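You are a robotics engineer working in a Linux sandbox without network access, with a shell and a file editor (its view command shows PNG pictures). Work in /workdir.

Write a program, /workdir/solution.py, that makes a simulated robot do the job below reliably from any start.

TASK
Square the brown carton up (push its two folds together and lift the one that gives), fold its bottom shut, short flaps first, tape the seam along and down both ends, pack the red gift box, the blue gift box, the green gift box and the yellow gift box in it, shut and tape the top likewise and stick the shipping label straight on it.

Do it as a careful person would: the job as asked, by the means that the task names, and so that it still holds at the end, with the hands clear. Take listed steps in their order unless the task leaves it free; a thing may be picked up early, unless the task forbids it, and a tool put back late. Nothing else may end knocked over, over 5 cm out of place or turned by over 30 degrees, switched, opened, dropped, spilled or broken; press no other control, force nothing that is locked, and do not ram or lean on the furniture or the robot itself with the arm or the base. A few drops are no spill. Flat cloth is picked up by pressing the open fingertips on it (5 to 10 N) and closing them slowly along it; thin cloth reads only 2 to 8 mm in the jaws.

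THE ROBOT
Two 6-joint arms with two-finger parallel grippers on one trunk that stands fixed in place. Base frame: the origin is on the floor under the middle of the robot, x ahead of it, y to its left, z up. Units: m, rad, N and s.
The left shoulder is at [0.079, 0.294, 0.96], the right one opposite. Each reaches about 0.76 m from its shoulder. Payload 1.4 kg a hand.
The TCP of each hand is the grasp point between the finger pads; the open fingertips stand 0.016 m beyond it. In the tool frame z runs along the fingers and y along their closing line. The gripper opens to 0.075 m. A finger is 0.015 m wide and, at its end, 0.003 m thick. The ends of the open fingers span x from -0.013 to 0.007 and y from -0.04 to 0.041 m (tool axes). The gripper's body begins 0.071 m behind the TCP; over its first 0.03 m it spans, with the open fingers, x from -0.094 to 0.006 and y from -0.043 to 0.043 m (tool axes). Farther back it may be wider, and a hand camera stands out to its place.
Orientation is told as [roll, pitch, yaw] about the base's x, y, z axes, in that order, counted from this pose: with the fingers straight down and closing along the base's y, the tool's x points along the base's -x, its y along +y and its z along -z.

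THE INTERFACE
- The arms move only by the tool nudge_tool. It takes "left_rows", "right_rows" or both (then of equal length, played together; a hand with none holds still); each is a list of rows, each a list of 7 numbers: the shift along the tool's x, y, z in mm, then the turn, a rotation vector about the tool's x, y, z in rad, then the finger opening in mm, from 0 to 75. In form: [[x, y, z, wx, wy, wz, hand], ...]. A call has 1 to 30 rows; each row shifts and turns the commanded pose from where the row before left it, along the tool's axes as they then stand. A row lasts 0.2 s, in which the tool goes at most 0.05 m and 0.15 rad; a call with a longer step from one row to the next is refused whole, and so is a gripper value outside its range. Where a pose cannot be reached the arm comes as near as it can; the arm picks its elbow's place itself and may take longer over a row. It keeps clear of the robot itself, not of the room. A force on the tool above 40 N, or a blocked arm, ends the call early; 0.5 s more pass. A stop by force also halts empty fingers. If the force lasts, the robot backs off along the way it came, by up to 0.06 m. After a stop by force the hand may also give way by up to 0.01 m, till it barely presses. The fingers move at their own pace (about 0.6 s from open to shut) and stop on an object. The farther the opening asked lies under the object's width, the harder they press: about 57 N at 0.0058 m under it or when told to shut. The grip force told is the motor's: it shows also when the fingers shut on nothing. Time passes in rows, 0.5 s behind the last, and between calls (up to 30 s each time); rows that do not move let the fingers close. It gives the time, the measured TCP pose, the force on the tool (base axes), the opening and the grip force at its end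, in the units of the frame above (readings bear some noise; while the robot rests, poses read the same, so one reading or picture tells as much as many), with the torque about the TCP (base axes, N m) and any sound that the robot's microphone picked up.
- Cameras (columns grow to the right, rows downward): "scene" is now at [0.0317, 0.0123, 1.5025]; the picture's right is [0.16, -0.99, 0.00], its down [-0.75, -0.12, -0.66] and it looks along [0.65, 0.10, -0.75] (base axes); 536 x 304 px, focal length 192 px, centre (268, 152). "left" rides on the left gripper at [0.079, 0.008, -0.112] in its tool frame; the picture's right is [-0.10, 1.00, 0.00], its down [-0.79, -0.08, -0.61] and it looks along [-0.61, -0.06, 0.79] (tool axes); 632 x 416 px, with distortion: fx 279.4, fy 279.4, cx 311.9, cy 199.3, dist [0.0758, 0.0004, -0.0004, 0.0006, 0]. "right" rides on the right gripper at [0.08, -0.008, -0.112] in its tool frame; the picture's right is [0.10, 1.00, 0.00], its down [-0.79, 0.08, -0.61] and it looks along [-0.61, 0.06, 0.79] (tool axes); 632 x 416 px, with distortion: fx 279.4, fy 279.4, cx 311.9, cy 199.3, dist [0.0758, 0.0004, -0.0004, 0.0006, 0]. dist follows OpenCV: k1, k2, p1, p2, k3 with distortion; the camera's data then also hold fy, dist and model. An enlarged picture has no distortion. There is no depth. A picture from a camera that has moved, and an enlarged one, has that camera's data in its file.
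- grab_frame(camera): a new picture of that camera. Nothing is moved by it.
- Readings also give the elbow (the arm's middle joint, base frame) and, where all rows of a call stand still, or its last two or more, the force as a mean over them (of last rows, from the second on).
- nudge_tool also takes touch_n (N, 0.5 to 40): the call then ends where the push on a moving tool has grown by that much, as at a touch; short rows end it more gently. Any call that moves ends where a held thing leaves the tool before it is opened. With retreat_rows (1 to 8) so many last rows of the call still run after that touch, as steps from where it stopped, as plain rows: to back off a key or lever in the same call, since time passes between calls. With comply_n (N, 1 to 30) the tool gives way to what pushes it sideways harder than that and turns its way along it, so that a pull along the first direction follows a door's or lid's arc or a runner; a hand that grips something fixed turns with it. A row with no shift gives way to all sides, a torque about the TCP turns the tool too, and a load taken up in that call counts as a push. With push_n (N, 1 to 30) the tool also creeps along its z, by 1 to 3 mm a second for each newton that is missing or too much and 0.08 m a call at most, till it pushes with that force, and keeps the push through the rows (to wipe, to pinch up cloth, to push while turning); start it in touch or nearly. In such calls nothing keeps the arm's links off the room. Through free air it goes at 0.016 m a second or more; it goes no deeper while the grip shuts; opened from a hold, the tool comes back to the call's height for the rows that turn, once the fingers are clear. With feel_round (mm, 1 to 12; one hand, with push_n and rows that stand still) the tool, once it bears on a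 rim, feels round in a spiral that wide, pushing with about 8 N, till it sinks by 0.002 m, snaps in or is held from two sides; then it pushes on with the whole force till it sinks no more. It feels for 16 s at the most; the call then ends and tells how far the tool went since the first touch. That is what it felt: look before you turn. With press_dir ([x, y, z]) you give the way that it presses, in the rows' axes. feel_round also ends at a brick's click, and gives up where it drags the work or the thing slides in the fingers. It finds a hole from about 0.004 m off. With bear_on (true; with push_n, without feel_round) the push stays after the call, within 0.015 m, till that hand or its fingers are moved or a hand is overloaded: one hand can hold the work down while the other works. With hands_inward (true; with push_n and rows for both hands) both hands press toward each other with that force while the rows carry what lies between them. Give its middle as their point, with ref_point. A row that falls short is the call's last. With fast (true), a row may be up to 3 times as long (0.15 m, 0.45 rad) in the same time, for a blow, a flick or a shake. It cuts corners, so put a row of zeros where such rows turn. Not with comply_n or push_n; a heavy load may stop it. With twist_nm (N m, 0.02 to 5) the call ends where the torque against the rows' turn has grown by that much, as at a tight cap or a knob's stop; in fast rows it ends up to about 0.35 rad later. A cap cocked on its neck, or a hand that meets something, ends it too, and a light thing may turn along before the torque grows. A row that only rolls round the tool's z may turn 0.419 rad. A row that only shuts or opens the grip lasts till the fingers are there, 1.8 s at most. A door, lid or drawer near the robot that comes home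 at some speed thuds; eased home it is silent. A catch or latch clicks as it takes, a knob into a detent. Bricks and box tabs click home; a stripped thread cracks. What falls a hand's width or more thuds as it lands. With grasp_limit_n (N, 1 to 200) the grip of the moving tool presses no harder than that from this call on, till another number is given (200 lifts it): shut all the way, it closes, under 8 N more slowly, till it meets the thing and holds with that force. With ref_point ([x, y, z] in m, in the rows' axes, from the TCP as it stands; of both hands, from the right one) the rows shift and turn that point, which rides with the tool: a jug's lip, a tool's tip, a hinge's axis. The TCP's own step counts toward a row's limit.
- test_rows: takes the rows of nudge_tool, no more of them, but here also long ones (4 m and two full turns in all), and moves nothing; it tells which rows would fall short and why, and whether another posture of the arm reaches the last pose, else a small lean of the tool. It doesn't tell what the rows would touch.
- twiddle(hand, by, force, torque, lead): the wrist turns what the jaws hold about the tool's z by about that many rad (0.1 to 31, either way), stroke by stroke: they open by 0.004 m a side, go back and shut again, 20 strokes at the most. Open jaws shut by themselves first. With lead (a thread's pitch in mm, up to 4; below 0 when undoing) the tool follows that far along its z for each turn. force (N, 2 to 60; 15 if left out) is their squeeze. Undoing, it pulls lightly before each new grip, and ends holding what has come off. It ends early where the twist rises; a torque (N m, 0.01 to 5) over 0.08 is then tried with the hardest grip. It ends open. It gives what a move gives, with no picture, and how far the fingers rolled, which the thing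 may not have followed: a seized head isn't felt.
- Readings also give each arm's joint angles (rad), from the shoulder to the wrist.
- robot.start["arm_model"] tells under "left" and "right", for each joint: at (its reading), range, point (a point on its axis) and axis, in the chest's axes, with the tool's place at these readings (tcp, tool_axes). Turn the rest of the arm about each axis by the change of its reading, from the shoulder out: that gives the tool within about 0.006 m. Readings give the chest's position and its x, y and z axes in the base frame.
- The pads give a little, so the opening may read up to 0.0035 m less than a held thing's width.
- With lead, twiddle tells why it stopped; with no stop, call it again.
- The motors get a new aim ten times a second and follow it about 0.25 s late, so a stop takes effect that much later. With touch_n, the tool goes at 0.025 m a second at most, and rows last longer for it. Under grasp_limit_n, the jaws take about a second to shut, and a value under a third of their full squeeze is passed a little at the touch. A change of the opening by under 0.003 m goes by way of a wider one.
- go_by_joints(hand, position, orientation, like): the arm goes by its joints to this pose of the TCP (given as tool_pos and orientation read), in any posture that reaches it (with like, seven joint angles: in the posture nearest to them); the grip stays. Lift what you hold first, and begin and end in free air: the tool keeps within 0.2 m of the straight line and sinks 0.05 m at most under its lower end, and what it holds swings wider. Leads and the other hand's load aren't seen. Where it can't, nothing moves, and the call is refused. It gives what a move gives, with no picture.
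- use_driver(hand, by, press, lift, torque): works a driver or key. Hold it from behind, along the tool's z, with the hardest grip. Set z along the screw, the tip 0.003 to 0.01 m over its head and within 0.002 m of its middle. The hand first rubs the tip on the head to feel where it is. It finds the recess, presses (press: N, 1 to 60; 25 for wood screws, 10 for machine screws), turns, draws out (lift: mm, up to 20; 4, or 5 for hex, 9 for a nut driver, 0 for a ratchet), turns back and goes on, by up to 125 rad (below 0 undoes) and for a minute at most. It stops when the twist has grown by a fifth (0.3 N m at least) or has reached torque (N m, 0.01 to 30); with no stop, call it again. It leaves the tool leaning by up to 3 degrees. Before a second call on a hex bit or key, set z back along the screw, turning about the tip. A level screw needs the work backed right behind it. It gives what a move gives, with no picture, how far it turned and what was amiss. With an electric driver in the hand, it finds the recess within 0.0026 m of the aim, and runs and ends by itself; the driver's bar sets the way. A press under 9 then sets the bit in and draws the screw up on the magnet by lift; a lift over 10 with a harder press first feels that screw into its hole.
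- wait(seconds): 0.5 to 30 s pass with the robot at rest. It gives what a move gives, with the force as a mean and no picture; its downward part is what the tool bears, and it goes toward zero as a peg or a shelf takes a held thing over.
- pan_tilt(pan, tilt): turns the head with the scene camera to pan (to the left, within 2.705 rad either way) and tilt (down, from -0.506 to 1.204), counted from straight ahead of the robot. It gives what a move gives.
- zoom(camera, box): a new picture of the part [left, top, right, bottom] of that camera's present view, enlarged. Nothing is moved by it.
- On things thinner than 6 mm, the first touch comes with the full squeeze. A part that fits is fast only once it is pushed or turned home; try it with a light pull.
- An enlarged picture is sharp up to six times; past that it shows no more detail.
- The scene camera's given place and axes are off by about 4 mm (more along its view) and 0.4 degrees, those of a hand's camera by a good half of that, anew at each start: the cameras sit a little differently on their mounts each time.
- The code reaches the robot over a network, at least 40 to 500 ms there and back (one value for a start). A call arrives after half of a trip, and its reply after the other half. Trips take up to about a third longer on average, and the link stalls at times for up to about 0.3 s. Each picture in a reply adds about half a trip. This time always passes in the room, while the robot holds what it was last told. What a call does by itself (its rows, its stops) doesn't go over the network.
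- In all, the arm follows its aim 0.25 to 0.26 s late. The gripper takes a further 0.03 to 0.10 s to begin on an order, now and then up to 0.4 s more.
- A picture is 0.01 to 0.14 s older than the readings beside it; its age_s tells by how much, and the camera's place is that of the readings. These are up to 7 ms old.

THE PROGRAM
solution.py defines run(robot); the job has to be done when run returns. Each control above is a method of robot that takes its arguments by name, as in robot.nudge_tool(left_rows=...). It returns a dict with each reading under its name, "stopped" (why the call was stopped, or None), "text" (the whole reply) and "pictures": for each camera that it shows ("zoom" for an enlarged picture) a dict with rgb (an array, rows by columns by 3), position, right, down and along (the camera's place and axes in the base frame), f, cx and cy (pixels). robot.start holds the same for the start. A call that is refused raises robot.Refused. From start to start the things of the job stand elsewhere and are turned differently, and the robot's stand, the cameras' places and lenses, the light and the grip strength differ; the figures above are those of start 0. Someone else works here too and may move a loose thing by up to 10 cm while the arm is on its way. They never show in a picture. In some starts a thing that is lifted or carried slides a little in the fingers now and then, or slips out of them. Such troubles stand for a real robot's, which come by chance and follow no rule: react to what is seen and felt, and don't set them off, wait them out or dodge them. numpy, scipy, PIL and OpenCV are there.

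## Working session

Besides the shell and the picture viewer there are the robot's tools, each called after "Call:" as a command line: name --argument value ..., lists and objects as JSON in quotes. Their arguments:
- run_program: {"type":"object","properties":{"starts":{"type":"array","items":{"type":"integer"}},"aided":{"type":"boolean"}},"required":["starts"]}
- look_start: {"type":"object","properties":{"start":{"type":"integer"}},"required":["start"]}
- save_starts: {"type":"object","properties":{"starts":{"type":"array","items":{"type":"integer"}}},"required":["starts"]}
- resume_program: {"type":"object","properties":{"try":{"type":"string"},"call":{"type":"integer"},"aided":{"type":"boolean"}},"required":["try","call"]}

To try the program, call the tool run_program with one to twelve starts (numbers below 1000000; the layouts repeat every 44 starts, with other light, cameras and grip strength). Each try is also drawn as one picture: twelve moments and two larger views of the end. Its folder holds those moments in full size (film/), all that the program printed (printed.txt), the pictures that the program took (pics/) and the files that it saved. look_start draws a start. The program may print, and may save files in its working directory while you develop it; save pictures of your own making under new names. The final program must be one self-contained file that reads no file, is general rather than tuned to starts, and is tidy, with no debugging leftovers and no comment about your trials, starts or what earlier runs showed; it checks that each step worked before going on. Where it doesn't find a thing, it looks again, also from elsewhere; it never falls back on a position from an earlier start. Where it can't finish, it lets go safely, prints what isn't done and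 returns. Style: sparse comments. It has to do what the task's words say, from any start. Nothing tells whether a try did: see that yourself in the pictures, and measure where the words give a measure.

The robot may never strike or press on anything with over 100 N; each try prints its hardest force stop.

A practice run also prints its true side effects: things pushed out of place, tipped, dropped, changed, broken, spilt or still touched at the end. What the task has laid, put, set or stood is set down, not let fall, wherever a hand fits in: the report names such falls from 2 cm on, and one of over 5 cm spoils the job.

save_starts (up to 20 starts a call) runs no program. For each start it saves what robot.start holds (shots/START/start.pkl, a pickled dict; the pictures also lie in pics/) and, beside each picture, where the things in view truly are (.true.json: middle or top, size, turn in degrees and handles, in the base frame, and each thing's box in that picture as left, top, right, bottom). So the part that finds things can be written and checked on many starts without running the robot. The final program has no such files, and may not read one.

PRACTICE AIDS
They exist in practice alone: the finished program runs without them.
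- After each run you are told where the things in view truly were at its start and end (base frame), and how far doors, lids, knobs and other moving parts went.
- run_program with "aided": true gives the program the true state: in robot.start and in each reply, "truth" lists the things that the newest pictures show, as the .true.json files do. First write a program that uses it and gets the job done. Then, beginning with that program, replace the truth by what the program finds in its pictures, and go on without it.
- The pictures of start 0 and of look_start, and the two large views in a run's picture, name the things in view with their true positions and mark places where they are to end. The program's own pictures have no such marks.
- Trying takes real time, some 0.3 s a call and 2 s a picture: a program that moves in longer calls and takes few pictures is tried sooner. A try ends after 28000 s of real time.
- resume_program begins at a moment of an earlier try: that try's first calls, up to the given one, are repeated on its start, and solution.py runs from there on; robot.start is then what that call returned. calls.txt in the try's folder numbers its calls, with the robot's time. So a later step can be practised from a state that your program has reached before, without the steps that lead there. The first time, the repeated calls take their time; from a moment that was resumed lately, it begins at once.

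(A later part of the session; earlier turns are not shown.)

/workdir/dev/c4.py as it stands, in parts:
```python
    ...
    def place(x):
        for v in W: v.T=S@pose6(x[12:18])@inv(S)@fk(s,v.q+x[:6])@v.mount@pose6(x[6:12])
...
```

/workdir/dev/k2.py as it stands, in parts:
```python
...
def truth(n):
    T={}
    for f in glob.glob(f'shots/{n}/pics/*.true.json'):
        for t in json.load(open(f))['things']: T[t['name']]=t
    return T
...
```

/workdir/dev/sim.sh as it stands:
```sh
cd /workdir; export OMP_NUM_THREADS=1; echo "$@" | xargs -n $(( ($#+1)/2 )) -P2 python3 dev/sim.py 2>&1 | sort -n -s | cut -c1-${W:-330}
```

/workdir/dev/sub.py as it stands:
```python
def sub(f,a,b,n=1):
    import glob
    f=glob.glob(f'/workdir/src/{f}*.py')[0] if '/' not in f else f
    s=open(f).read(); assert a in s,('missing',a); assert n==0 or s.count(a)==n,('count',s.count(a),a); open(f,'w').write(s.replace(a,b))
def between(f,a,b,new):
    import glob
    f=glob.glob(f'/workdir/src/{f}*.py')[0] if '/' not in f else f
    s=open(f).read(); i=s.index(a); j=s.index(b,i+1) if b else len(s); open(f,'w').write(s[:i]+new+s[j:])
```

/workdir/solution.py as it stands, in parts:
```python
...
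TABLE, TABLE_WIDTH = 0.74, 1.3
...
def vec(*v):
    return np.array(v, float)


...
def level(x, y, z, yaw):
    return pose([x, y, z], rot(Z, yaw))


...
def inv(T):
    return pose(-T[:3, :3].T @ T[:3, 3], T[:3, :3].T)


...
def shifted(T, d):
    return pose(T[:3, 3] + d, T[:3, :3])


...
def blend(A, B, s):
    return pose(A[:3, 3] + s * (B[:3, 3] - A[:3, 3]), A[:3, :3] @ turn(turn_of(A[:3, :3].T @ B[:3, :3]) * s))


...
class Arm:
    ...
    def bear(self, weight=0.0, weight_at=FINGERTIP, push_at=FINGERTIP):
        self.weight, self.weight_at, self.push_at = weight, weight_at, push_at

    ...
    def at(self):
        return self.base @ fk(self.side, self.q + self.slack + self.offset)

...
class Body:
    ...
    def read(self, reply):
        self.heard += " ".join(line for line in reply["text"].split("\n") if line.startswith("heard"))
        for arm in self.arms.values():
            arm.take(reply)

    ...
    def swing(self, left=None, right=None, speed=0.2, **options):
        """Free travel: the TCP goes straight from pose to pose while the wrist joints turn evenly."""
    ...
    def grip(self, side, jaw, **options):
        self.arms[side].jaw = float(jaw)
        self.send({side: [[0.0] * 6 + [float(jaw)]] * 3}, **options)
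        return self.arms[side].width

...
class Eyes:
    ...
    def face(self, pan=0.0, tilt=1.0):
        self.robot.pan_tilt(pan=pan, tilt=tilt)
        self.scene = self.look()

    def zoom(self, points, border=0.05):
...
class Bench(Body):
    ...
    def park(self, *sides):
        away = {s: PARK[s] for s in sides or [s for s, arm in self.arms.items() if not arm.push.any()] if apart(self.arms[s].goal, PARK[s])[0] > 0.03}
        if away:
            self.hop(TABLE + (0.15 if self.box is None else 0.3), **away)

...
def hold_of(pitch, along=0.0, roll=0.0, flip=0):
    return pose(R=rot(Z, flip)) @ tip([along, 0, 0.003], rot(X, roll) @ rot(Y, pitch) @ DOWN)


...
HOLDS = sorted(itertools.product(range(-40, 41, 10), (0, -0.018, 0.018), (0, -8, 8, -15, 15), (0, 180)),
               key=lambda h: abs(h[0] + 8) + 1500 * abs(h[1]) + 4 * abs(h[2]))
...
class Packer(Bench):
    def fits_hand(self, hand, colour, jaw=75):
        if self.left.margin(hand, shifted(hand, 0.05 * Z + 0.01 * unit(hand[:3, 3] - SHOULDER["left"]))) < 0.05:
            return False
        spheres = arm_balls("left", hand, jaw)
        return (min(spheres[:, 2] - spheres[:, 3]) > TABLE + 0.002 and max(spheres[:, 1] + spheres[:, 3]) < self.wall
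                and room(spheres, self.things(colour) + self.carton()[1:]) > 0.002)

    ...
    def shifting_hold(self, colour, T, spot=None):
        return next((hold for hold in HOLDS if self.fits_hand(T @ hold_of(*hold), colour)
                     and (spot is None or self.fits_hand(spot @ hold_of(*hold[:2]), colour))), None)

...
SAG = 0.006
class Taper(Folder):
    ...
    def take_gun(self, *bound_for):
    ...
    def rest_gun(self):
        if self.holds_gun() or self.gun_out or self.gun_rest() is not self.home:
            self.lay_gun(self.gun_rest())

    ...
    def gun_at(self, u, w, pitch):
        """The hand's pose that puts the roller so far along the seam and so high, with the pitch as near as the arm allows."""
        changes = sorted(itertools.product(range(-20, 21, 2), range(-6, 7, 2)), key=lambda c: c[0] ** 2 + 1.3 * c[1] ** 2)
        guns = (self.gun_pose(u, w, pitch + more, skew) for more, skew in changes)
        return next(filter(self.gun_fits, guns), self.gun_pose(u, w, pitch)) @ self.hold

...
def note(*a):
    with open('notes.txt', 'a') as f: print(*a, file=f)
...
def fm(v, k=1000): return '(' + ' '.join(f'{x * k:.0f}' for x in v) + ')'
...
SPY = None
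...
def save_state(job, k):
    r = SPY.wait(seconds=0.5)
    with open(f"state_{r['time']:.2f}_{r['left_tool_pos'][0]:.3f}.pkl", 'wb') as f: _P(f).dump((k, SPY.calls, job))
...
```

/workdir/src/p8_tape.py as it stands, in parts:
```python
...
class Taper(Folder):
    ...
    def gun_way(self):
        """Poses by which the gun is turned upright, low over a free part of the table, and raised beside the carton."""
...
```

```bash
cd /workdir && cat src/p6_gifts.py src/p9_job.py; cat dev/debug.py dev/x7.py dev/mk.sh
```

```text
# ---------------------------------------------------------------- gift boxes

def hold_of(pitch, along=0.0, roll=0.0, flip=0):
    return pose(R=rot(Z, flip)) @ tip([along, 0, 0.003], rot(X, roll) @ rot(Y, pitch) @ DOWN)


# Pitch and place of the hold, and the berth along and across the carton, that leave room for the hand and its camera.
BERTHS = {"red": ((-20, -0.012), 0.063, 1), "blue": ((-20, -0.012), 0.063, -1),
          "green": ((5, 0.02), -0.032, 1), "yellow": ((5, 0.02), -0.032, -1)}
HOLDS = sorted(itertools.product(range(-40, 41, 10), (0, -0.018, 0.018), (0, -8, 8, -15, 15), (0, 180)),
               key=lambda h: abs(h[0] + 8) + 1500 * abs(h[1]) + 4 * abs(h[2]))
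FINGER_ROOM = grid((-0.045, 0.045), (-0.06, 0.06), count=6)
CARRY = TABLE + 0.085


class Packer(Bench):
    def fits_hand(self, hand, colour, jaw=75):
        if self.left.margin(hand, shifted(hand, 0.05 * Z + 0.01 * unit(hand[:3, 3] - SHOULDER["left"]))) < 0.05:
            return False
        spheres = arm_balls("left", hand, jaw)
        return (min(spheres[:, 2] - spheres[:, 3]) > TABLE + 0.002 and max(spheres[:, 1] + spheres[:, 3]) < self.wall + 0.025
                and room(spheres, self.things(colour) + self.carton()[1:]) > 0.002)

    def packing_hold(self, colour, T):
        holds = ((*BERTHS[colour][0], roll, flip) for roll in (0, -6, 6) for flip in (0, 180))
        return next((hold for hold in holds if self.fits_hand(T @ hold_of(*hold), colour)), None)

    def ready(self, colour, T):
        return apply(T, GIFT_BLOCK)[:, 1].min() > self.place[1, 3] + 0.28 and self.packing_hold(colour, T) is not None

    def free_spots(self, colour):
        """Places at the left of the table where a gift box may wait, the outermost first."""
        xs = np.arange(max(0.28, self.front + 0.06), 0.55, 0.015)
        ys = np.arange(min(0.52, self.wall - 0.075), self.place[1, 3] + 0.31, -0.015)
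        others = self.things(colour) + self.carton()
        fingers = [apply(T, FINGER_ROOM) for c, T in self.gifts.items() if c != colour]
        spots = sorted(itertools.product(xs, ys, (0, -30, -60, -90)), key=lambda s: -abs(s[0] - xs.mean()) - 0.7 * s[1] - s[2] / 2000)
        for x, y, yaw in spots:
            T = level(x, y, TABLE + GIFT[2] / 2, yaw)
            if (room(apply(T, FINGER_ROOM), others) > 0.008 and all(room(f, [apply(T, GIFT_BLOCK)]) > 0.004 for f in fingers)
                    and all(self.ready(colour, slid(T, d)) for d in ((0.008, 0.008, 0), (0, -0.008, 0)))):
                yield T

    def shifting_hold(self, colour, T, spot=None):
        return next((hold for hold in HOLDS if self.fits_hand(T @ hold_of(*hold), colour)
                     and (spot is None or self.fits_hand(spot @ hold_of(*hold[:2]), colour))), None)

    def travel_height(self):
        return TABLE + 0.12 if self.box is None else np.max(self.carton(), (0, 1))[2] + 0.075

    def pick(self, colour, choose):
        """Takes a gift box up with the hold that choose gives for it. Gives that hold, or None."""
        T, arm = self.gifts[colour], self.left
        if (hold := choose(T)) is None:
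            return None
        self.hop(self.travel_height(), left=arm.eased(shifted(T @ hold_of(*hold), 0.07 * Z), 0.03), jaw=75, rest=2, grasp_limit_n=200)
        seen = gift_in(self.eyes.look("left"), colour, where=lambda other: apart(other, T)[0] < 0.06)
        seen = self.find_gift(colour) if seen is None else seen
        seen = self.gifts[colour] = level(*seen[:3, 3], yaw_of(T) + wrap(yaw_of(seen) - yaw_of(T), 180))
        hand = seen @ hold_of(*hold)
        if not within(seen, T, 0.018, 8) or apart(arm.goal, hand)[0] > 0.1:
            return None
        self.move(left=shifted(hand, 0.03 * Z), speed=0.08, exact=True)
        self.settle("left")
        self.move(left=hand, speed=0.04, exact=True)
        self.picked_at = hand
        if arm.miss[2] < 0.006:
            self.grip("left", 0, grasp_limit_n=35)
        if not self.holds_gift():
            self.grip("left", 75, grasp_limit_n=200)
        self.move(left=arm.eased(raised(hand, CARRY), 0.03), speed=0.08)
        return hold if self.holds_gift() else None

    def holds_gift(self):
        return self.left.jaw < 48 < self.left.width < 62

    def put(self, hand):
        self.move(left=hand, speed=0.04)
        self.move(left=shifted(hand, -0.002 * Z), speed=0.02, push={"left": -2 * Z}, rest=2)
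        self.move(left=raised(hand, self.left.at[2, 3]), exact=True)
        self.open_slowly("left", (50, 54, 58, 62, 68, 75))
        self.move(left=shifted(hand, 0.04 * Z), speed=0.06, grasp_limit_n=200)

    def shift(self, colour):
        """Sets a gift box on a free spot. Tells whether there was a way to try."""
        for spot in itertools.islice(self.free_spots(colour), 0, 24, 4):
            if apart(spot, self.gifts[colour])[0] < 0.025 and self.ready(colour, self.gifts[colour]):
                break
            if self.shifting_hold(colour, self.gifts[colour], spot):
                hold = self.pick(colour, lambda T: self.shifting_hold(colour, T, spot))
                if hold:
                    hand = spot @ hold_of(*hold[:2])
                    self.hop(CARRY if self.box is None else self.travel_height(), left=raised(hand, CARRY), speed=0.12)
                    if self.holds_gift():
                        self.put(hand)
                        self.gifts[colour] = spot
                self.park()
                self.find_gift(colour)
                return True
        return False

    def pull(self, colour):
        """Draws a gift box nearer with the fingers hooked over its far edge, or as near to that as they reach. Tells whether there was a way to try."""
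        T, others = self.gifts[colour], self.things(colour) + self.carton()
        x, y, _ = T[:3, 3] - SHOULDER["left"]
        if np.hypot(x, y) < 0.48 or self.shifting_hold(colour, T):
            return False
        heading = deg(np.arctan2(y, x))
        twist = wrap(heading - yaw_of(T), 180)
        away = vec(cos(heading), sin(heading), 0)
        edge = max(apply(T, GIFT / 2 * [(1, 0, 1), (-1, 0, 1), (0, 1, 1), (0, -1, 1)]), key=lambda p: unit((p - T[:3, 3])[:2]) @ away[:2])
        hooks = (pose(edge - short * (away + Z / 4), rot(Z, heading) @ rot(Y, -lean)) @ tip([0.005 if spin else 0.01, 0, -0.016], rot(Z, spin) @ DOWN)
                 for short in (0, 0.007, 0.015, 0.025, 0.04, 0.055) for lean in range(30, 71, 5) for spin in (0, -90, 90))
        hook = next((H for H in hooks if self.fits_hand(H, colour, 0) and self.left.margin(H @ pose(0.008 * Z)) > 0.03), None)
        for length, aside in itertools.product((0.14, 0.1, 0.07, 0.04), np.sign(twist) * vec(15, 0, 35, -20) if hook is not None else ()):
            way = [-s * length * vec(cos(heading + aside), sin(heading + aside), 0) for s in np.linspace(0.25, 1, 4)]
            if self.left.margin(shifted(hook, way[-1])) > 0.03 and all(
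                    room(apply(T, FINGER_ROOM * [0.9, 0.5, 1]) + d, others) > 0.008 and self.fits_hand(shifted(hook, d), colour, 0) for d in way):
                self.hop(self.travel_height(), left=shifted(hook, 0.03 * Z), jaw=0, exact=True)
                self.move(left=hook, speed=0.03, exact=True)
                self.move(left=[shifted(hook, d) for d in way], speed=0.04, push={"left": -Z})
                self.gifts[colour] = shifted(T, way[-1])
                self.park()
                self.find_gift(colour)
                return True
        return False

    def clear_gifts(self):
        for _ in range(16):
            waiting = sorted((c for c in self.gifts if not self.ready(c, self.gifts[c])), key=lambda c: -self.gifts[c][1, 3])
            in_the_way = (c for c in sorted(self.gifts, key=lambda c: -self.gifts[c][1, 3]) if c not in waiting and any(
                apart(self.gifts[c], self.gifts[w])[0] < 0.14 or self.shifting_hold(w, self.gifts[w]) for w in waiting))
            if not (any(map(self.shift, waiting)) or any(map(self.pull, waiting)) or any(map(self.shift, in_the_way))):
                return

    def floor(self):
        return level(*self.box[:2, 3], TABLE + 2 * BOARD + GIFT[2] / 2, wrap(yaw_of(self.box) + 90, 180) - 90)

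    def stow(self, colour, hold):
        """Sets the held gift box down in its berth. Tells whether it was held that far and stayed there."""
        _, along, wall = BERTHS[colour]
        hand = lambda share, up: self.floor() @ pose([along, share * wall * 0.04, up], rot(X, share * wall * 12)) @ hold_of(*hold[:2])
        over, between = (self.left.eased(hand(0, up), 0.05) for up in (0.19, 0.12))
        self.left.bear(1.5)
        self.hop(self.travel_height(), left=over, speed=0.15, exact=True)
        self.confirm_box()
        if self.holds_gift():
            self.move(left=[between, hand(0.3, 0.08)], speed=0.06)
        for share in (1, 1.12, 1.24) if self.holds_gift() else ():
            self.move(left=hand(share, 0.048), speed=0.04, exact=True)
            self.move(left=hand(share, 0.008), speed=0.03, exact=True)
            if self.left.miss[2] < 0.009:
                break
        self.left.bear()
        if set_down := self.holds_gift():
            self.open_slowly("left", (50, 54, 58, 62))
            self.move(left=self.left.goal @ pose(-0.03 * Z), speed=0.04)
            self.move(left=[hand(0.3, 0.065), between], jaw=40)
            if self.holds_gift():
                raise Trouble(f"the {colour} gift box stays in the fingers")
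        self.hop(self.travel_height(), left=over, jaw=75, grasp_limit_n=200)
        return set_down

    def seen_inside(self, colour):
        self.hop(self.travel_height(), left=self.left.eased(self.floor() @ tip([0, 0, 0.19], DOWN)), jaw=75, rest=2)
        view = self.eyes.look("left")
        inside = view.cover([apply(self.box, block((-0.105, -0.07, -0.02), (0.105, 0.07, 0.02)))])
        return np.sum(view.tint("whole faint " + colour) & inside) > 300

    def pack(self, colour):
        for _ in range(6):
            self.park()
            self.find_box()
            if not self.packing_hold(colour, self.find_gift(colour)):
                self.clear_gifts()
            hold = self.pick(colour, lambda T: self.packing_hold(colour, T))
            if hold and (self.stow(colour, hold) or self.seen_inside(colour)):
                del self.gifts[colour]
                return
        raise Trouble(f"the {colour} gift box does not go into the carton")


# ---------------------------------------------------------------- the job

class Job(Labeller):
    def steps(self):
        def closing(end, bend):
            return [(f"fold the {end}'s short flaps", lambda: self.crease_short_flaps(bend)),
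                    (f"turn the {end}'s seam toward the robot", self.turn_along),
                    (f"fold the {end}'s long flaps", self.fold_long_flaps),
                    (f"tape the {end}", self.tape_seam),
                    (f"lay the tape gun down after the {end}", self.rest_gun)]

        return [("find the things", self.survey), ("make room", self.make_room), ("square the carton", self.square),
                ("stand it bottom up", self.turn_bottom_up), *closing("bottom", 148),
                ("turn the carton over", self.turn_over), ("turn it across", self.turn_across),
                *((f"pack the {colour} gift box", lambda colour=colour: self.pack(colour)) for colour in COLOURS),
                *closing("top", 130), ("lay the label on", self.lay_label), ("press the label down", self.press_label),
                ("put the tape gun back", self.put_gun_back)]

    def make_room(self):
        self.rest_gun()
        self.clear_gifts()

    def withdraw(self):
        """Sets down what the hands hold, other than the label, and takes them out of the way."""
        if self.holds_gun():
            self.lift_gun_off()
            self.rest_gun()
        free = [s for s, busy in zip(SIDE, (self.holds_gift(), self.label_out)) if not busy]
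        for s in free:
            arm = self.arms[s]
            arm.bear()
            arm.goal = arm.at
            self.move(**{s: arm.goal}, jaw=np.clip(arm.width + 15, 15, 75), rest=2, grasp_limit_n=200)
        low = [s for s in free if self.arms[s].goal[2, 3] < TABLE + 0.28]
        if low:
            self.move(**{s: self.arms[s].eased(shifted(self.arms[s].goal @ pose(-0.03 * Z), 0.03 * Z)) for s in low}, speed=0.05)
        if free:
            self.park(*free)
        if self.holds_gift():
            self.hop(self.travel_height(), left=raised(self.picked_at, CARRY), speed=0.12)
            self.left.bear()
            self.put(self.picked_at)
        self.park(*SIDE)

    def attempt(self, name, step, tries=4):
        for again in range(tries):
            try:
                if again:
                    self.withdraw()
                    if self.box is not None:
                        self.find_box()
                step()
                return True
            except Exception as trouble:
                print(f"Could not {name}: {trouble}.")
        return False


def run(robot):
    job = Job(robot)
    steps = job.steps()
    while steps and job.attempt(*steps[0]):
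        steps.pop(0)
    if steps:
        job.attempt("let go", job.withdraw, 1)
        print("Not done:", "; ".join(name for name, _ in steps))
    else:
        print("The carton is packed, taped and labelled.")


# ================================================================ development only
import pickle, os, inspect, copy, time as _time
np.set_printoptions(precision=4, suppress=True, linewidth=170)
def note(*a):
    with open('notes.txt', 'a') as f: print(*a, file=f)
def dump(name, o):
    with open(name, 'ab') as f: pickle.dump(o, f)
def fm(v, k=1000): return '(' + ' '.join(f'{x * k:.0f}' for x in v) + ')'
def caller():
    skip = {'hop', 'open_slowly', 'rub', 'carry', 'lift', 'send', 'move', 'swing', 'settle', 'grip', 'caller', 'call', '_send', '_view', 'look', 'zoom', 'view', '<lambda>', '<dictcomp>', 'both'}
    f = inspect.currentframe()
    while f.f_code.co_name in skip: f = f.f_back
    return f'{f.f_code.co_name}:{f.f_lineno}'
def true_box(truth):
    T = {t['name'].replace('brown carton', '').strip(): t for t in truth}
    W = dict(left=vec(-.1118, 0, 0), right=vec(.1118, 0, 0), front=vec(0, .0767, 0), back=vec(0, -.0767, 0))
    P, Q = [], []
    for n, w in W.items():
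        k = '' if n == 'front' else n + ' wall'
        if k in T: P.append(w); Q.append(T[k]['centre'])
        for e, s in (('top', 1), ('bottom', -1)):
            if f'{n} {e} flap' in T: P.append(w + s * Z * (.042 if w[0] else .0455)); Q.append(T[f'{n} {e} flap']['pivot'])
    if len(P) < 3: return None
    P, Q = np.array(P), np.array(Q)
    if np.linalg.svd(P - P.mean(0))[1][1] < .01: return None
    R = Rotation.align_vectors(Q - Q.mean(0), P - P.mean(0))[0].as_matrix()
    return pose(Q.mean(0) - R @ P.mean(0), R)
def brief(truth):
    B = true_box(truth); T = {t['name'].replace('brown carton ', ''): t for t in truth}
    o = '' if B is None else f'B{fm(B[:3, 3])} y{wrap(yaw_of(B) - 30, 180) + 30 if abs(B[2, 0]) < .7 else wrap(deg(np.arctan2(B[1, 2], B[0, 2])), 180):.0f} t{deg(np.arccos(np.clip(B[2, 2], -1, 1))):.0f}'
    w = [T[k]['now'] for k in ('left wall', 'right wall') if k in T]
    if w: o += f' w{w[0]:.0f}'
    for e in ('bottom', 'top'):
        a = [T.get(f'{n} {e} flap') for n in ('left', 'right', 'front', 'back')]
        if any(t and abs(t['now']) > 2 for t in a): o += f' {e[0]}[' + ' '.join(f"{t['now']:.0f}" if t else '-' for t in a) + ']'
    return o
class Spy:
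    def __init__(s, robot):
        s._r = robot; s.start = robot.start; s.Refused = robot.Refused; s.last = robot.start; s.calls = 0; s.time = robot.start.get('time', 0)
    def __getattr__(s, n):
        def call(**k):
            r = getattr(s._r, n)(**k); s.calls += 1; s.last = r; s.time = r.get('time', s.time)
            for l in r['text'].split('\n') if n in ('nudge_tool', 'wait') else ():
                if l and not l.startswith(('time', 'left_', 'right_', 'chest', 'head', 'left joints allow', 'right joints allow', 'stops so far', 'heard')): note('   >', l[:200])
            return r
        return call
    truth = property(lambda s: {t['name']: t for t in s.last.get('truth', [])})
SPY = None
def spy(robot):
    global SPY
    SPY = Spy(robot); return SPY
class _P(pickle.Pickler):
    def persistent_id(s, o):
        if o is SPY: return 'SPY'
        if isinstance(o, type) and globals().get(o.__name__) is o and o.__name__ != 'Rotation': return o.__name__
class _U(pickle.Unpickler):
    def persistent_load(s, n): return globals()[n]
def save_state(job, k):
    r = SPY.wait(seconds=0.5)
    with open(f"state_{r['time']:.2f}_{r['left_tool_pos'][0]:.3f}.pkl", 'wb') as f: _P(f).dump((k, SPY.calls, job))
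def load_state(start):
    import glob
    f = sorted(glob.glob(f"/workdir/runs/*/state_*.pkl"), key=lambda f: (round(abs(float(f[:-4].split('_')[-2]) - start['time']) + 50 * abs(float(f[:-4].split('_')[-1]) - start['left_tool_pos'][0]), 2), -os.path.getmtime(f)))[0]
    k, SPY.calls, job = _U(open(f, 'rb')).load(); note('resumed', f, start['time'])
    return k, job
def run(robot, upto=99):
    robot = spy(robot)
    first, job = load_state(robot.start) if robot.start['time'] > 1 else (0, Job(robot))
    first = FIRST or first
    for k, (name, step) in list(enumerate(job.steps()))[first:UPTO]:
        if k > first: save_state(job, k)
        note(f'== {k} {name} @{SPY.calls} {SPY.time:.0f}s')
        def noted():
            try: step()
            except Exception as e:
                import traceback
                note('FAILED', name, repr(e), ' '.join(f'{f.name}:{f.lineno}' for f in traceback.extract_tb(e.__traceback__)[1:])); job.eyes.zoom(vec(.43, 0, .8), .25); raise
        if not job.attempt(name, noted, TRIES): job.attempt("let go", job.withdraw, 1); print('GAVE UP at', k); return
    if UPTO > first: save_state(job, min(UPTO, len(job.steps())))
    note(f'== end @{SPY.calls} {SPY.time:.0f}s'); after(job)
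TRIES = 3
UPTO, FIRST = 99, 0
def after(job): pass
def _patch():
    send, view = Body.send, Eyes.view
    def _send(self, rows, **o):
        ok = send(self, rows, **o); out = []
        for s in rows:
            a = self.arms[s]
            out.append(f"{s[0]}{fm(a.end)} e{fm(a.end - apply(a.goal, a.push_at))} F{fm(a.force, 1)} w{a.width:.0f}")
        t = SPY.last.get('truth', []); c = caller()
        if self.right.weight > 3 and 'right' in rows and ('roller' in c or c.startswith(('inch', 'press_t'))):
            G = inv(self.seam()) @ self.right.at @ inv(self.hold); g, s = true_gun(t), true_seam(t)
            out = [f"{fm(apply(G, ROLLER))} p{deg(np.arctan2(-G[2, 0], -G[0, 0])):.0f} d{fm(self.drag, 10)} T" + (fm(apply(inv(s) @ g, ROLLER)) if g is not None and s is not None else '')]
        if c.startswith('stow') and (B := true_box(t)) is not None:
            F = level(*B[:2, 3], .763, wrap(yaw_of(B) + 90, 180) - 90)
            out += [k['name'][0] + fm(apply(inv(F), k['centre'])) + f"t{k['tilt']}" for k in t if k['name'].endswith('gift box') and not k['name'].startswith('goal') and norm((k['centre'] - B[:3, 3])[:2]) < .13]
        h = [l[7:] for l in SPY.last['text'].split('\n') if l.startswith('heard')]
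        note(f' #{SPY.calls} {c}', ' '.join(out), brief(t), *h)
        dump('moves.pkl', dict(call=SPY.calls, time=SPY.time, by=caller(), arms={s: dict(a.__dict__) for s, a in self.arms.items()}, truth=SPY.last.get('truth', []), rows=rows))
        return ok
    def _view(self, picture, camera):
        v = view(self, picture, camera)
        dump('views.pkl', dict(call=SPY.calls, by=caller(), camera=camera, picture=picture, white=self.white[camera], T=v.T, hidden=np.packbits(v.hidden), arms={s: dict(a.__dict__) for s, a in self.body.arms.items()}, truth=SPY.last.get('truth', [])))
        return v
    Body.send, Eyes.view = _send, _view
_patch()
def after(job): job.eyes.look('left')
_fb=Bench.find_box
def fb(s,*a,**k):
    ok=_fb(s,*a,**k); T=true_box(SPY.last.get('truth',[]))
    note('   box',ok,fm(s.box[:3,3]),f'{yaw_of(s.box):.0f} ',fm(s.upper,1) if ok else '','|',brief(SPY.last.get('truth',[]))); return ok
Bench.find_box=fb
_f=Bench.find
def ff(s,name,*a,**k):
    T=_f(s,name,*a,**k)
    if isinstance(T,np.ndarray): note('   found',name,fm(T[:3,3]),f'{yaw_of(T):.0f}')
    return T
Bench.find=ff
def true_gun(truth):
    g={t['name']:t for t in truth}.get('red tape gun')
    if g:
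        c=np.array(g['centre']); z=vec(sin(g['yaw'])*sin(g['tilt']),-cos(g['yaw'])*sin(g['tilt']),cos(g['tilt']))
        d=c-g['handles'][0]; up=deg(np.arcsin(d[2]/norm(d)))-10.8*sin(g['tilt']); x=vec(cos(g['yaw'])*cos(up),sin(g['yaw'])*cos(up),sin(up))
        side=unit(np.cross(x,Z)); k=np.clip(cos(g['tilt'])/cos(up),-1,1)
        return pose(c,axes(side*np.sqrt(1-k*k)+np.cross(side,x)*k,x))
def true_seam(truth):
    B=true_box(truth)
    return None if B is None else level(*B[:2,3],B[2,3]+.04725,wrap(yaw_of(B)-30,180)+210)
_sg=Taper.see_gun
def sg(s):
    _sg(s); s.eyes.look('right'); note('   hold',fm(apply(s.hold,FINGERTIP)),f'{deg(np.arctan2(s.hold[0,2],-s.hold[2,2])):.0f}')
Taper.see_gun=sg
_pl=Labeller.press_label
def pl(job):
    try: _pl(job)
    finally:
        job.eyes.look(); l=SPY.truth.get('shipping label'); S=true_seam(SPY.last.get('truth',[]))
        if l and S is not None: note('  ## label',fm(apply(inv(S),l['centre'])),'yaw',round(wrap(l['yaw']+90-yaw_of(S),180)),l['tilt'],l['foot_top_z'])
Labeller.press_label=pl
_ft=Bench.find_tube
def ft(s): _ft(s); note('   tube',fm(s.flat[:3,3]),f'{yaw_of(s.flat):.0f} open {s.opening:.0f} |',brief(SPY.last.get('truth',[])))
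Bench.find_tube=ft
_take = Arm.take
def _take2(s, r): _take(s, r); s.force = np.array(r[s.side + "_wrist_force"])
Arm.take = _take2
def after(job): pass
#!/bin/bash
# mk.sh extra files...: builds solution.py
cd /workdir; cat src/p*.py dev/debug.py "$@" > solution.py
```

```bash
cd /workdir && cat dev/c1.py | head -70; cat dev/c23.py; cat dev/st.py; ls runs | tail -30
```

```text
exec(open('/workdir/dev/lib.py').read())
def views(run):
    out=[]
    for r in loadall(f'/workdir/runs/{run}/views.pkl'):
        v=View(r['picture'],r['white']); v.hidden=np.unpackbits(r['hidden']).reshape(v.hidden.shape); v.rec=r; v.camera=r['camera']; v.truth={t['name']:t for t in r['truth']}
        if v.camera in SIDE:
            a=r['arms'][v.camera]; v.q=a['q']+a.get('slack',0); v.mount=inv(a['told'])@v.T
        v.T=r['T']; out.append(v)
    return out
def true_flat(t): return level(*t['centre'][:2],TABLE,t['yaw']+90)@pose([0,-.075,0])
def err(T,t,per=360,dy=0):
    if T is None: return 'None'
    if t is None: return '?'
    if isinstance(t,dict): t=level(*t['centre'],t['yaw']+dy)
    d=(T-t)[:2,3]*1000; return f'({d[0]:.0f} {d[1]:.0f} {wrap(yaw_of(T)-yaw_of(t),per):.1f})'
# hand camera on gifts
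exec(open('/workdir/dev/st.py').read())
ims=[]; E=[]
for run in sorted(os.listdir('/workdir/runs')):
    if run[:3] not in sys.argv[1:]: continue
    for v in views(run):
        if v.camera=='left' and v.rec['by'].startswith('pick'):
            p=v.rec['arms']['left']['goal'][:2,3]
            G=[t for k,t in v.truth.items() if k.endswith('gift box') and k.split()[0] in COLOURS]
            if not G: continue
            t=min(G,key=lambda t:norm(t['centre'][:2]-p)); c=t['name'].split()[0]
            if norm(t['centre'][:2]-p)>.04: continue
            T=gift_in(v,c,where=lambda o:norm(o[:2,3]-t['centre'][:2])<.06)
            if T is None:
                im=draw(v,k=.5,text=run+' '+c); m=cv2.resize(v.tint('whole '+c)*120+v.tint(c)*120,im.shape[1::-1]); im[...,2]=np.maximum(im[...,2],m)
                im[...,1]=np.maximum(im[...,1],cv2.resize(v.tint('faint '+c)*160,im.shape[1::-1])); ims.append(im)
            else: E.append(norm(T[:2,3]-t['centre'][:2])*1000)
print(len(ims),len(E),np.percentile(E,(50,90,100)))
if ims: cv2.imwrite('/tmp/a.png',stack(ims[:8],4))
exec(open('/workdir/dev/c1.py').read())
import glob
class _U(pickle.Unpickler):
    def persistent_load(s,n): return globals().get(n)
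def state(run,step):
    for f in glob.glob(f'/workdir/runs/{run}/state_*.pkl'):
        k,c,j=_U(open(f,'rb')).load()
        if k==step: return j
055_start17
055_start18
055_start19
055_start3
055_start9
056_start18
057_start18
058_start18
059_start20
059_start21
059_start22
059_start23
059_start24
059_start25
059_start26
059_start27
059_start28
059_start29
059_start30
059_start55
061_start21
061_start22
061_start29
061_start30
061_start55
061_start60
061_start64
061_start67
061_start70
061_start71
```

```bash
cd /workdir && sed -i "s/a=r\['arms'\]\[v.camera\]; v.q=/a=r['arms'][v.camera]; v.height_doubt=.003; v.q=/" dev/c1.py && time python3 dev/c23.py 059 061; cat dev/sim.py dev/simq.sh dev/fake.py | head -150
```

```text
0 138 [ 4.5757  8.009  10.8824]
# kinematic dry run with belief = truth: reach, clearances
exec(open('/workdir/dev/c1.py').read())
import inspect,time,traceback
def caller():
    f=inspect.currentframe().f_back
    while f.f_code.co_name in ('send','move','swing','settle','grip','nudge_tool','hop','rub','carry','<lambda>','_s2'): f=f.f_back
    return f'{f.f_code.co_name}:{f.f_lineno}'
note=lambda *a:None
SURVEY=pickle.load(open('/workdir/dev/survey.pkl','rb'))
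class R:
    def __init__(s,n):
        s.start=pickle.load(open(f'/workdir/shots/{n}/start.pkl','rb')); s.s=dict(s.start,stopped=None,text=''); s.t=0; s.bad={}; s.n=0
class J(Job):
    def send(s,rows,**o):
        r=s.robot; r.t+=.2*len(next(iter(rows.values())))+.8; r.n+=1; c=caller()
        def bad(k,v):
            if v<r.bad.get((c,k),9): r.bad[c,k]=v
        for i in range(0,max(len(a.trace) for a in s.arms.values()),2):
            T={h:(a.trace[min(i,len(a.trace)-1)] if a.trace else a.goal) for h,a in s.arms.items()}
            S={h:arm_balls(h,T[h],s.arms[h].width) for h in SIDE}
            if (g:=gap(S['left'],S['right']))<.012: bad('arms',g)
            for h in rows:
                if (m:=s.arms[h].margin(T[h]))<.02: bad(h[0]+'margin',m)
                if (m:=getattr(s,'wall',.5)-max(S[h][:,1]+S[h][:,3]))<0: bad('wall',m)
                if (m:=min(S[h][:,2]-S[h][:,3])-TABLE)<-.004 and not c.startswith(("raise","lift","overb")): bad("table",m)
                if s.label is not None:
                    for nm,b in list(zip(('gun','gun','gun','feeder','leaflet'),s.fittings()))+[(k,apply(G,GIFT_BLOCK)) for k,G in s.gifts.items() if k!=s.busy]:
                        if (m:=room(S[h],[b]))<.003 and nm!=s.busy: bad(h[0]+nm,m)
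                    if s.box is not None and c.split(':')[0] in ('park','pick','pack_one','take_gun','lay_gun','take_label') and (m:=room(S[h],s.carton()))<.004: bad(h[0]+'box',m)
        for a in s.arms.values():
            a.trace=[]; a.told=a.command=a.goal; a.q=a.joints(a.goal); a.width=max(a.jaw,(55 if a.side=='left' and s.busy in COLOURS else 22 if s.busy=='gun' and a.side=='right' else 0))
        return True
    busy=None
    def holds_gift(s): return s.left.jaw==0
    def pick(s,c,f): s.busy=c; s.robot.log+=c[0]; return Job.pick(s,c,f)
    def pull(s,c):
        s.busy=c; ok=Job.pull(s,c); s.robot.log+=c[0].upper()*ok; return ok
    def bring_flat(s): s.busy=None; Job.bring_flat(s)
    def find(s,name,finder,colour,z,size,last=None): return last
    def find_box(s,hands_free=True): s.seen_flaps=s.upper; return True
    def find_tube(s): s.park(); s.opening=0 if s.box is None else 90
    def survey(s):
        t=s.t; s.park(); s.flat=true_flat(t['brown carton']) if 'brown carton' in t else level(.51,-.09,TABLE,0)
        l=t.get('shipping label',dict(centre=[.696,-.305,.815],yaw=-81)); s.label=level(*l['centre'],l['yaw']+90)
        g=t.get('red tape gun',dict(centre=[.48,-.48,.769],yaw=10)); s.gun=s.home=level(*g['centre'],g['yaw'])
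        s.gifts={c:level(*t[c+' gift box']['centre'],t[c+' gift box']['yaw']+90) for c in COLOURS}
        d=max(max(T[0,3] for T in s.gifts.values())+.05,s.flat[0,3]+.14,s.label[0,3]-.03)
        s.leaflet=[apply(pose([d,.1,TABLE],rot(Y,25)),block((0,-.26,0),(.05,.26,.3)))]
        s.front=d-.44; s.wall=float(np.clip(max(max(T[1,3] for T in s.gifts.values())+.12,s.gun[1,3]+.95),.49,.64)); s.front,s.wall={11:(.14,.69),3:(.347,.528),16:(.251,.63),13:(.193,.486),1:(.292,.534)}.get(n,(s.front,s.wall)); s.eyes.look=lambda *a:None
        if n in SURVEY: s.__dict__.update({k:v.copy() if isinstance(v,dict) else v for k,v in SURVEY[n].items()})
        s.choose_place()
J.confirm_box=lambda s:None
gift_in=lambda *a,**k:None
fit_on_table=lambda v,m,T,r:(T,1)
held_label_in=lambda v,T:T
label_in=lambda v,z=0:j.label_place()
Eyes.zoom=lambda *a:None
_row=Arm.row
def row(s,T,p,relax=False): s.trace=s.trace+[T]; return _row(s,T,p,relax)
Arm.row=row; Arm.trace=[]
if os.path.exists('/workdir/dev/sim2.py'): exec(open('/workdir/dev/sim2.py').read())
skip=os.environ.get('SKIP','').split()
for n in map(int,sys.argv[1:]):
    r=R(n); r.log=''; j=J(r); j.t=truth0(n); t0=time.time(); e=''
    for name,(_,step) in zip('survey clear square roll short turn long tape back over across r b g y short2 turn2 long2 tape2 back2 label press home'.split(),j.steps()):
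        if name=='clear' and name in skip: j.gifts={c:level(x,y,.756,a) for c,(x,y,a) in zip(COLOURS,((.5,.43,0),(.5,.31,0),(.385,.43,0),(.385,.31,0)))}; continue
        try: step()
        except Trouble as x: e=f'{name}: {x} {[f"{f.name}:{f.lineno}" for f in traceback.extract_tb(x.__traceback__)[1:-1]]}'; break
        if name==os.environ.get("STOP"): r.log+=" "+str([c for c in j.gifts if not j.ready(c,j.gifts[c])]); break
        if name=='clear': r.log+=' '+str([c for c in j.gifts if not j.ready(c,j.gifts[c])])
    print(n,j.place[:2,3],r.log,f'{r.t:.0f}s {r.n}c cpu{time.time()-t0:.0f}',e,' '.join(f'{c}/{k}{v*1000:.0f}' for (c,k),v in r.bad.items()),flush=True)
W=${W:-330} bash /workdir/dev/sim.sh "$@" | sed 's/park:[0-9]*\/wall-[0-9]*//; s/take_label:[0-9]*\/rfeeder[-0-9]*//g'
# dry run of solution.py against a kinematic stub
import sys,runpy,pickle,os,numpy as np
os.makedirs('/tmp/dry',exist_ok=True); os.chdir('/tmp/dry'); os.system('rm -f *')
g=runpy.run_path('/workdir/solution.py'); globals().update(g)
class R:
    Refused=type('Refused',(Exception,),{})
    def __init__(s):
        s.start=pickle.load(open(f'/workdir/shots/{sys.argv[1] if len(sys.argv)>1 else 2}/start.pkl','rb'))
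        s.start.pop('truth',None); s.s=dict(s.start); s.s['stopped']=None; s.s['text']=''
    def nudge_tool(s,**k):
        s.s=dict(s.s)
        for h in SIDE:
            T=pose(s.s[h+'_tool_pos'],Rotation.from_euler('xyz',s.s[h+'_orientation']).as_matrix()@DOWN)
            for r in k.get(h+'_rows',[]):
                assert np.linalg.norm(r[:3])<=50 and np.linalg.norm(r[3:6])<=.15
                T=T@pose(np.array(r[:3])/1000,Rotation.from_rotvec(r[3:6]).as_matrix())
            s.s[h+'_tool_pos']=T[:3,3]; s.s[h+'_orientation']=Rotation.from_matrix(T[:3,:3]@DOWN).as_euler('xyz')
        return s.s
    def __getattr__(s,n): return lambda **k: dict(s.s,pictures=dict(s.start['pictures'],zoom=s.start['pictures']['scene']))
g['run'](R()); print('dry ok')
real	0m53.355s
user	0m51.488s
sys	0m2.425s
```

```bash
cd /workdir && grep -n "self.wall" src_bak_059/*.py src/*.py | cut -c1-220; cat dev/sub.py; cat dev/s.sh dev/n.sh dev/sim.sh; cat dev/lib.py | head -40
```

```text
src_bak_059/p2_motion.py:114:        self.heard, self.wall, self.strained = "", 0.48, False
src_bak_059/p2_motion.py:216:        return shifted(T, min(0, self.wall - 0.012 - max(hand_balls(side, T, 75) @ [0, 1, 0, 1])) * Y)
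src_bak_059/p5_job.py:95:        self.front, self.wall = table_edges_in(self.eyes.scene, np.array([T[:3, 3] for T in self.gifts.values()]))
src_bak_059/p6_gifts.py:23:        return (min(spheres[:, 2] - spheres[:, 3]) > TABLE + 0.002 and max(spheres[:, 1] + spheres[:, 3]) < self.wall
src_bak_059/p6_gifts.py:36:        ys = np.arange(min(0.52, self.wall - 0.075), self.place[1, 3] + 0.31, -0.015)
src/p2_motion.py:114:        self.heard, self.wall, self.strained = "", 0.48, False
src/p2_motion.py:216:        return shifted(T, min(0, self.wall - 0.012 - max(hand_balls(side, T, 75) @ [0, 1, 0, 1])) * Y)
src/p5_job.py:97:        self.front, self.wall = table_edges_in(self.eyes.scene, np.array([T[:3, 3] for T in self.gifts.values()]))
src/p6_gifts.py:23:        return (min(spheres[:, 2] - spheres[:, 3]) > TABLE + 0.002 and max(spheres[:, 1] + spheres[:, 3]) < self.wall + 0.025
src/p6_gifts.py:36:        ys = np.arange(min(0.52, self.wall - 0.075), self.place[1, 3] + 0.31, -0.015)
def sub(f,a,b,n=1):
    import glob
    f=glob.glob(f'/workdir/src/{f}*.py')[0] if '/' not in f else f
    s=open(f).read(); assert a in s,('missing',a); assert n==0 or s.count(a)==n,('count',s.count(a),a); open(f,'w').write(s.replace(a,b))
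def between(f,a,b,new):
    import glob
    f=glob.glob(f'/workdir/src/{f}*.py')[0] if '/' not in f else f
    s=open(f).read(); i=s.index(a); j=s.index(b,i+1) if b else len(s); open(f,'w').write(s[:i]+new+s[j:])
# summary of a multi-start run
cd /workdir; for d in $(ls -d runs/$1_* | sort -V); do echo "$(basename $d): $(grep '^==' $d/notes.txt | tail -1)"; grep -E "FAILED|## label|   > (stopped|.* out of reach)" $d/notes.txt | cut -c1-${W:-210} | sed 's/^/     /'; done
# n.sh from-pattern [to-pattern] [run]
cd /workdir; R=$(ls -d runs/${3:-*}* | tail -1); sed -n "/${1:-.}/,/${2:-NEVER}/p" $R/notes.txt | grep -v "${X:-NEVER}" | sed 's/ t\[[-0-9 ]*\]\($\| [a-z]\)/&/; s/t180 //; s/run_roller/run/; s/fly_roller/fly/' | cut -c1-${W:-170}
cd /workdir; export OMP_NUM_THREADS=1; echo "$@" | xargs -n $(( ($#+1)/2 )) -P2 python3 dev/sim.py 2>&1 | sort -n -s | cut -c1-${W:-330}
import glob,pickle,json,os,sys
for _f in sorted(glob.glob('/workdir/src/p*.py')): exec(compile(open(_f).read(),_f,'exec'))
np.set_printoptions(precision=4, suppress=True, linewidth=170)
def stack(ims,cols):
    h=max(i.shape[0] for i in ims); w=max(i.shape[1] for i in ims); rows=(len(ims)+cols-1)//cols
    M=np.zeros((rows*h,cols*w,3),np.uint8)
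    for k,i in enumerate(ims): M[k//cols*h:k//cols*h+i.shape[0],k%cols*w:k%cols*w+i.shape[1]]=i
    return M
def loadall(f):
    out=[]
    with open(f,'rb') as h:
        while True:
            try: out.append(pickle.load(h))
            except EOFError: return out
def truth0(n):
    T={}
    for f in glob.glob(f'/workdir/shots/{n}/pics/*.true.json'):
        for t in json.load(open(f))['things']: T[t['name']]=t
    return T
def draw(v,parts=None,k=1,text=None,hid=True):
    im=np.clip(v.rgb[...,::-1],0,255).astype(np.uint8).copy()
    if hid: im[(v.hidden>0)&(cv2.erode(v.hidden,None)==0)]=(255,0,255)
    im=cv2.resize(im,None,fx=k,fy=k,interpolation=cv2.INTER_CUBIC if k>1 else cv2.INTER_AREA)
    if parts is not None:
        for p in v.outline(parts)[2]: cv2.circle(im,tuple(np.round(p*k-.5).astype(int).tolist()),1,(0,255,0),-1)
    if text: cv2.putText(im,text,(3,12),0,.42,(0,0,0),3); cv2.putText(im,text,(3,12),0,.42,(0,255,255),1)
    return im
def show(ims,cols): cv2.imwrite('/workdir/m.png',stack(ims,cols))
```

```bash
cd /workdir && grep -h "left the tool\|slid\|slip" runs/05*/notes.txt runs/061*/notes.txt | cut -c1-160 | sort | uniq -c | sort -rn | head -20; for r in runs/05[1-9]* runs/061*; do grep -A1 "left the tool" $r/notes.txt | grep "^ #" | sed "s|^|$r|" | cut -c1-120; done
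```

```text
     11    > stopped in row 4 (left hand): the held thing left the tool; the commanded pose is now the measured one
      2 FAILED tape the top Trouble("the roller has slipped over the carton's edge") tape_seam:1713 tape_far_end:1661 press_tail:1648
      2 FAILED square the carton Trouble('the flat carton does not slide to the work place') square:1274 bring_flat:1211
      2 FAILED square the carton Trouble('the flat carton does not slide to the work place') square:1206 bring_flat:1162
      2    > stopped in row 9 (right hand): the held thing left the tool; the commanded pose is now the measured one
      1 FAILED tape the top Trouble('the tape gun has slipped out of the fingers') tape_seam:1751 sg:2052 see_gun:1604 need_gun:1520
      1 FAILED tape the top Trouble('the tape gun has slipped out of the fingers') tape_seam:1579 sg:1877 see_gun:1474 need_gun:1413
      1 FAILED tape the top Trouble("the roller has slipped over the carton's edge") tape_seam:1638 tape_near_end:1618 press_tail:1576
      1 FAILED tape the bottom Trouble('the tape gun has slipped out of the fingers') tape_seam:1751 sg:2052 see_gun:1604 need_gun:1520
      1    > stopped in row 9 (left hand): the held thing left the tool; the commanded pose is now the measured one
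      1    > stopped in row 8 (right hand): the held thing left the tool; the commanded pose is now the measured one
      1    > stopped in row 8 (left hand): the held thing left the tool; the commanded pose is now the measured one
      1    > stopped in row 3 (right hand): the held thing left the tool; the commanded pose is now the measured one
      1    > stopped in row 2 (right hand): the held thing left the tool; the commanded pose is now the measured one
      1    > stopped in row 16 (right hand): the held thing left the tool; the commanded pose is now the measured one
      1    > stopped in row 10 (right hand): the held thing left the tool; the commanded pose is now the measured one
      1    > stopped in row 1 (right hand): the held thing left the tool; the commanded pose is now the measured one
runs/051_start18 #76 pick:1025 l(399 252 807) e(0 0 0) F(-0 0 -0) w0 B(467 -131 736) y-54 t79 w2
runs/051_start18 #244 take_gun:1438 r(677 -588 904) e(3 -2 6) F(-1 -0 -2) w0 B(411 -11 861) y16 t180 w89 b[90 - 88 89]
runs/051_start18 #593 put_gun_back:1458 r(676 -589 884) e(3 -1 4) F(1 0 -0) w0 
runs/051_start5 #562 tape_seam:1578 r(681 -552 908) e(1 1 2) F(-1 0 -2) w0 B(425 -12 787) y18 t0 w88 b[90 - 90 90] t[90 
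runs/051_start8 #91 pick:1025 l(628 248 817) e(0 -0 0) F(1 0 0) w0 B(409 18 740) y88 t89 w2
runs/052_start16 #89 pick:1033 l(347 307 810) e(0 0 0) F(0 -0 -0) w0 B(442 37 732) y-23 t102 w2
runs/055_start1 #76 shift:1069 l(358 279 807) e(1 -1 -0) F(1 0 -0) w0 B(466 -72 736) y102 t79 w2
runs/055_start1 #380 pick:1048 l(360 462 807) e(0 0 0) F(-0 -0 -0) w0 B(379 44 787) y90 t0 w87 b[- 90 90 90]
runs/059_start21 #81 pick:1072 l(690 230 819) e(0 -0 1) F(0 0 2) w0 B(443 16 743) y98 t95 w2
runs/059_start22 #311 stow:1145 l(342 271 934) e(3 -0 1) F(-0 -0 -1) w0 B(390 55 787) y90 t0 w88 b[- 90 90 90]
runs/059_start23 #365 pick:1072 l(523 308 811) e(0 -0 0) F(0 1 0) w0 B(383 57 788) y90 t0 w88 b[90 90 90 90]
runs/059_start24 #136 pick:1072 l(529 324 808) e(0 0 0) F(0 -0 -0) w0 B(342 14 714) y-0 t94 w2
runs/059_start27 #233 park:918 r(573 -438 1039) e(4 -1 5) F(-0 1 -1) w0 B(390 -3 861) y17 t180 w89 b[90 90 89 88] t[- - 
runs/059_start28 #378 pick:1072 l(369 461 806) e(0 0 0) F(0 0 0) w0 B(396 33 787) y88 t0 w88 b[- 90 90 90]
runs/059_start55 #122 pick:1072 l(514 308 808) e(0 -0 0) F(1 0 0) w0 B(430 73 742) y91 t103 w2
runs/059_start55 #295 tape_seam:1709 r(558 -425 974) e(0 1 -0) F(-1 0 -1) w0 B(390 -10 861) y16 t180 w91 b[90 90 86 89]
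runs/061_start21 #379 pick:1075 l(413 279 807) e(0 -0 0) F(0 -0 0) w0 B(409 46 788) y88 t0 w88 b[90 90 90 90]
runs/061_start21 #413 pick:1075 l(407 383 808) e(0 0 0) F(-0 1 0) w1 B(416 45 788) y89 t0 w88 b[90 90 90 90]
runs/061_start21 #497 tape_seam:1750 r(685 -255 957) e(4 3 6) F(1 0 -1) w0 B(420 -2 787) y22 t0 w88 b[90 90 90 90] t[90 
runs/061_start55 #571 take_gun:1558 r(565 -430 901) e(4 -1 6) F(-1 0 -0) w0 B(412 7 787) y20 t0 w89 b[90 90 90 90] t[90 
runs/061_start67 #269 tape_seam:1750 r(623 -119 979) e(2 4 5) F(-1 0 -0) w0 B(376 -3 862) y18 t180 w88 b[90 - 90 90]grep: runs/056_start18/notes.txt: No such file or directory
```

```bash
cd /workdir && cat > /tmp/e.py <<'E'
exec(open('/workdir/dev/sub.py').read())
sub('p6',"def fits_hand(self, hand, colour, jaw=75):","def fits_hand(self, hand, colour, jaw=75, overhang=0.0):")
sub('p6',"< self.wall + 0.025\n","< self.wall + overhang\n")
between('p6',"    def shifting_hold(","    def travel_height",'''    def shifting_hold(self, colour, T, spot=None):
        return next((hold for overhang in (0, 0.025) for hold in HOLDS if self.fits_hand(T @ hold_of(*hold), colour, 75, overhang)
                     and (spot is None or self.fits_hand(spot @ hold_of(*hold[:2]), colour))), None)

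''')
sub('p6',"if self.fits_hand(H, colour, 0) and","if self.fits_hand(H, colour, 0, 0.02) and")
sub('p6',"self.fits_hand(shifted(hook, d), colour, 0) for","self.fits_hand(shifted(hook, d), colour, 0, 0.02) for")
E
python3 /tmp/e.py
cat > dev/x12.py <<'E'
UPTO=2
def after(job):
    n=int(abs(job.flat[0,3])*1e6)%3
    def pics(k):
        job.eyes.face(); g=SPY.truth.get('red tape gun')
        if g is None: job.eyes.face(-.45); g=SPY.truth.get('red tape gun')
        if g is None: note('  ## gone',k); return None
        job.eyes.zoom(vec(*g['centre']),.21); note('  ## drop',k,fm(g['centre']),g['yaw'],g['tilt'],fm(g['handles'][0])); job.eyes.face(); return g
    for k in ((2,3,4,5),(2.5,3.5,4.5),(3,4,2.75,5))[n]:
        job.box=None; job.take_gun()
        job.box=level(*job.place[:2,3]+[-.02,.05],TABLE+(.122,.047)[int(k*2)%2],18); job.felt=SAG*Z
        way=job.gun_way()+[job.gun_at(-0.15, 0.04, 55)]; job.box=None
        i=int(k); way=way[:i]+([blend(way[i-1],way[i],k-i)] if k>i else [])
        job.swing(right=way,speed=.15); note('  ## from',fm((job.right.at@inv(job.hold))[:3,3]))
        job.grip('right',45); job.right.bear(); job.park()
        g=pics(k)
        if g is None or g['tilt']>10 or abs(g['yaw'])>50: break
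        job.gun=level(*g['centre'],g['yaw']); job.rest_gun()
    note(f'== 22 odd @{SPY.calls+1}'); save_state(job,22)
E
bash dev/mk.sh dev/x7.py dev/x12.py; python3 -c "import runpy; runpy.run_path('solution.py')"
```

```text
(no output)
```

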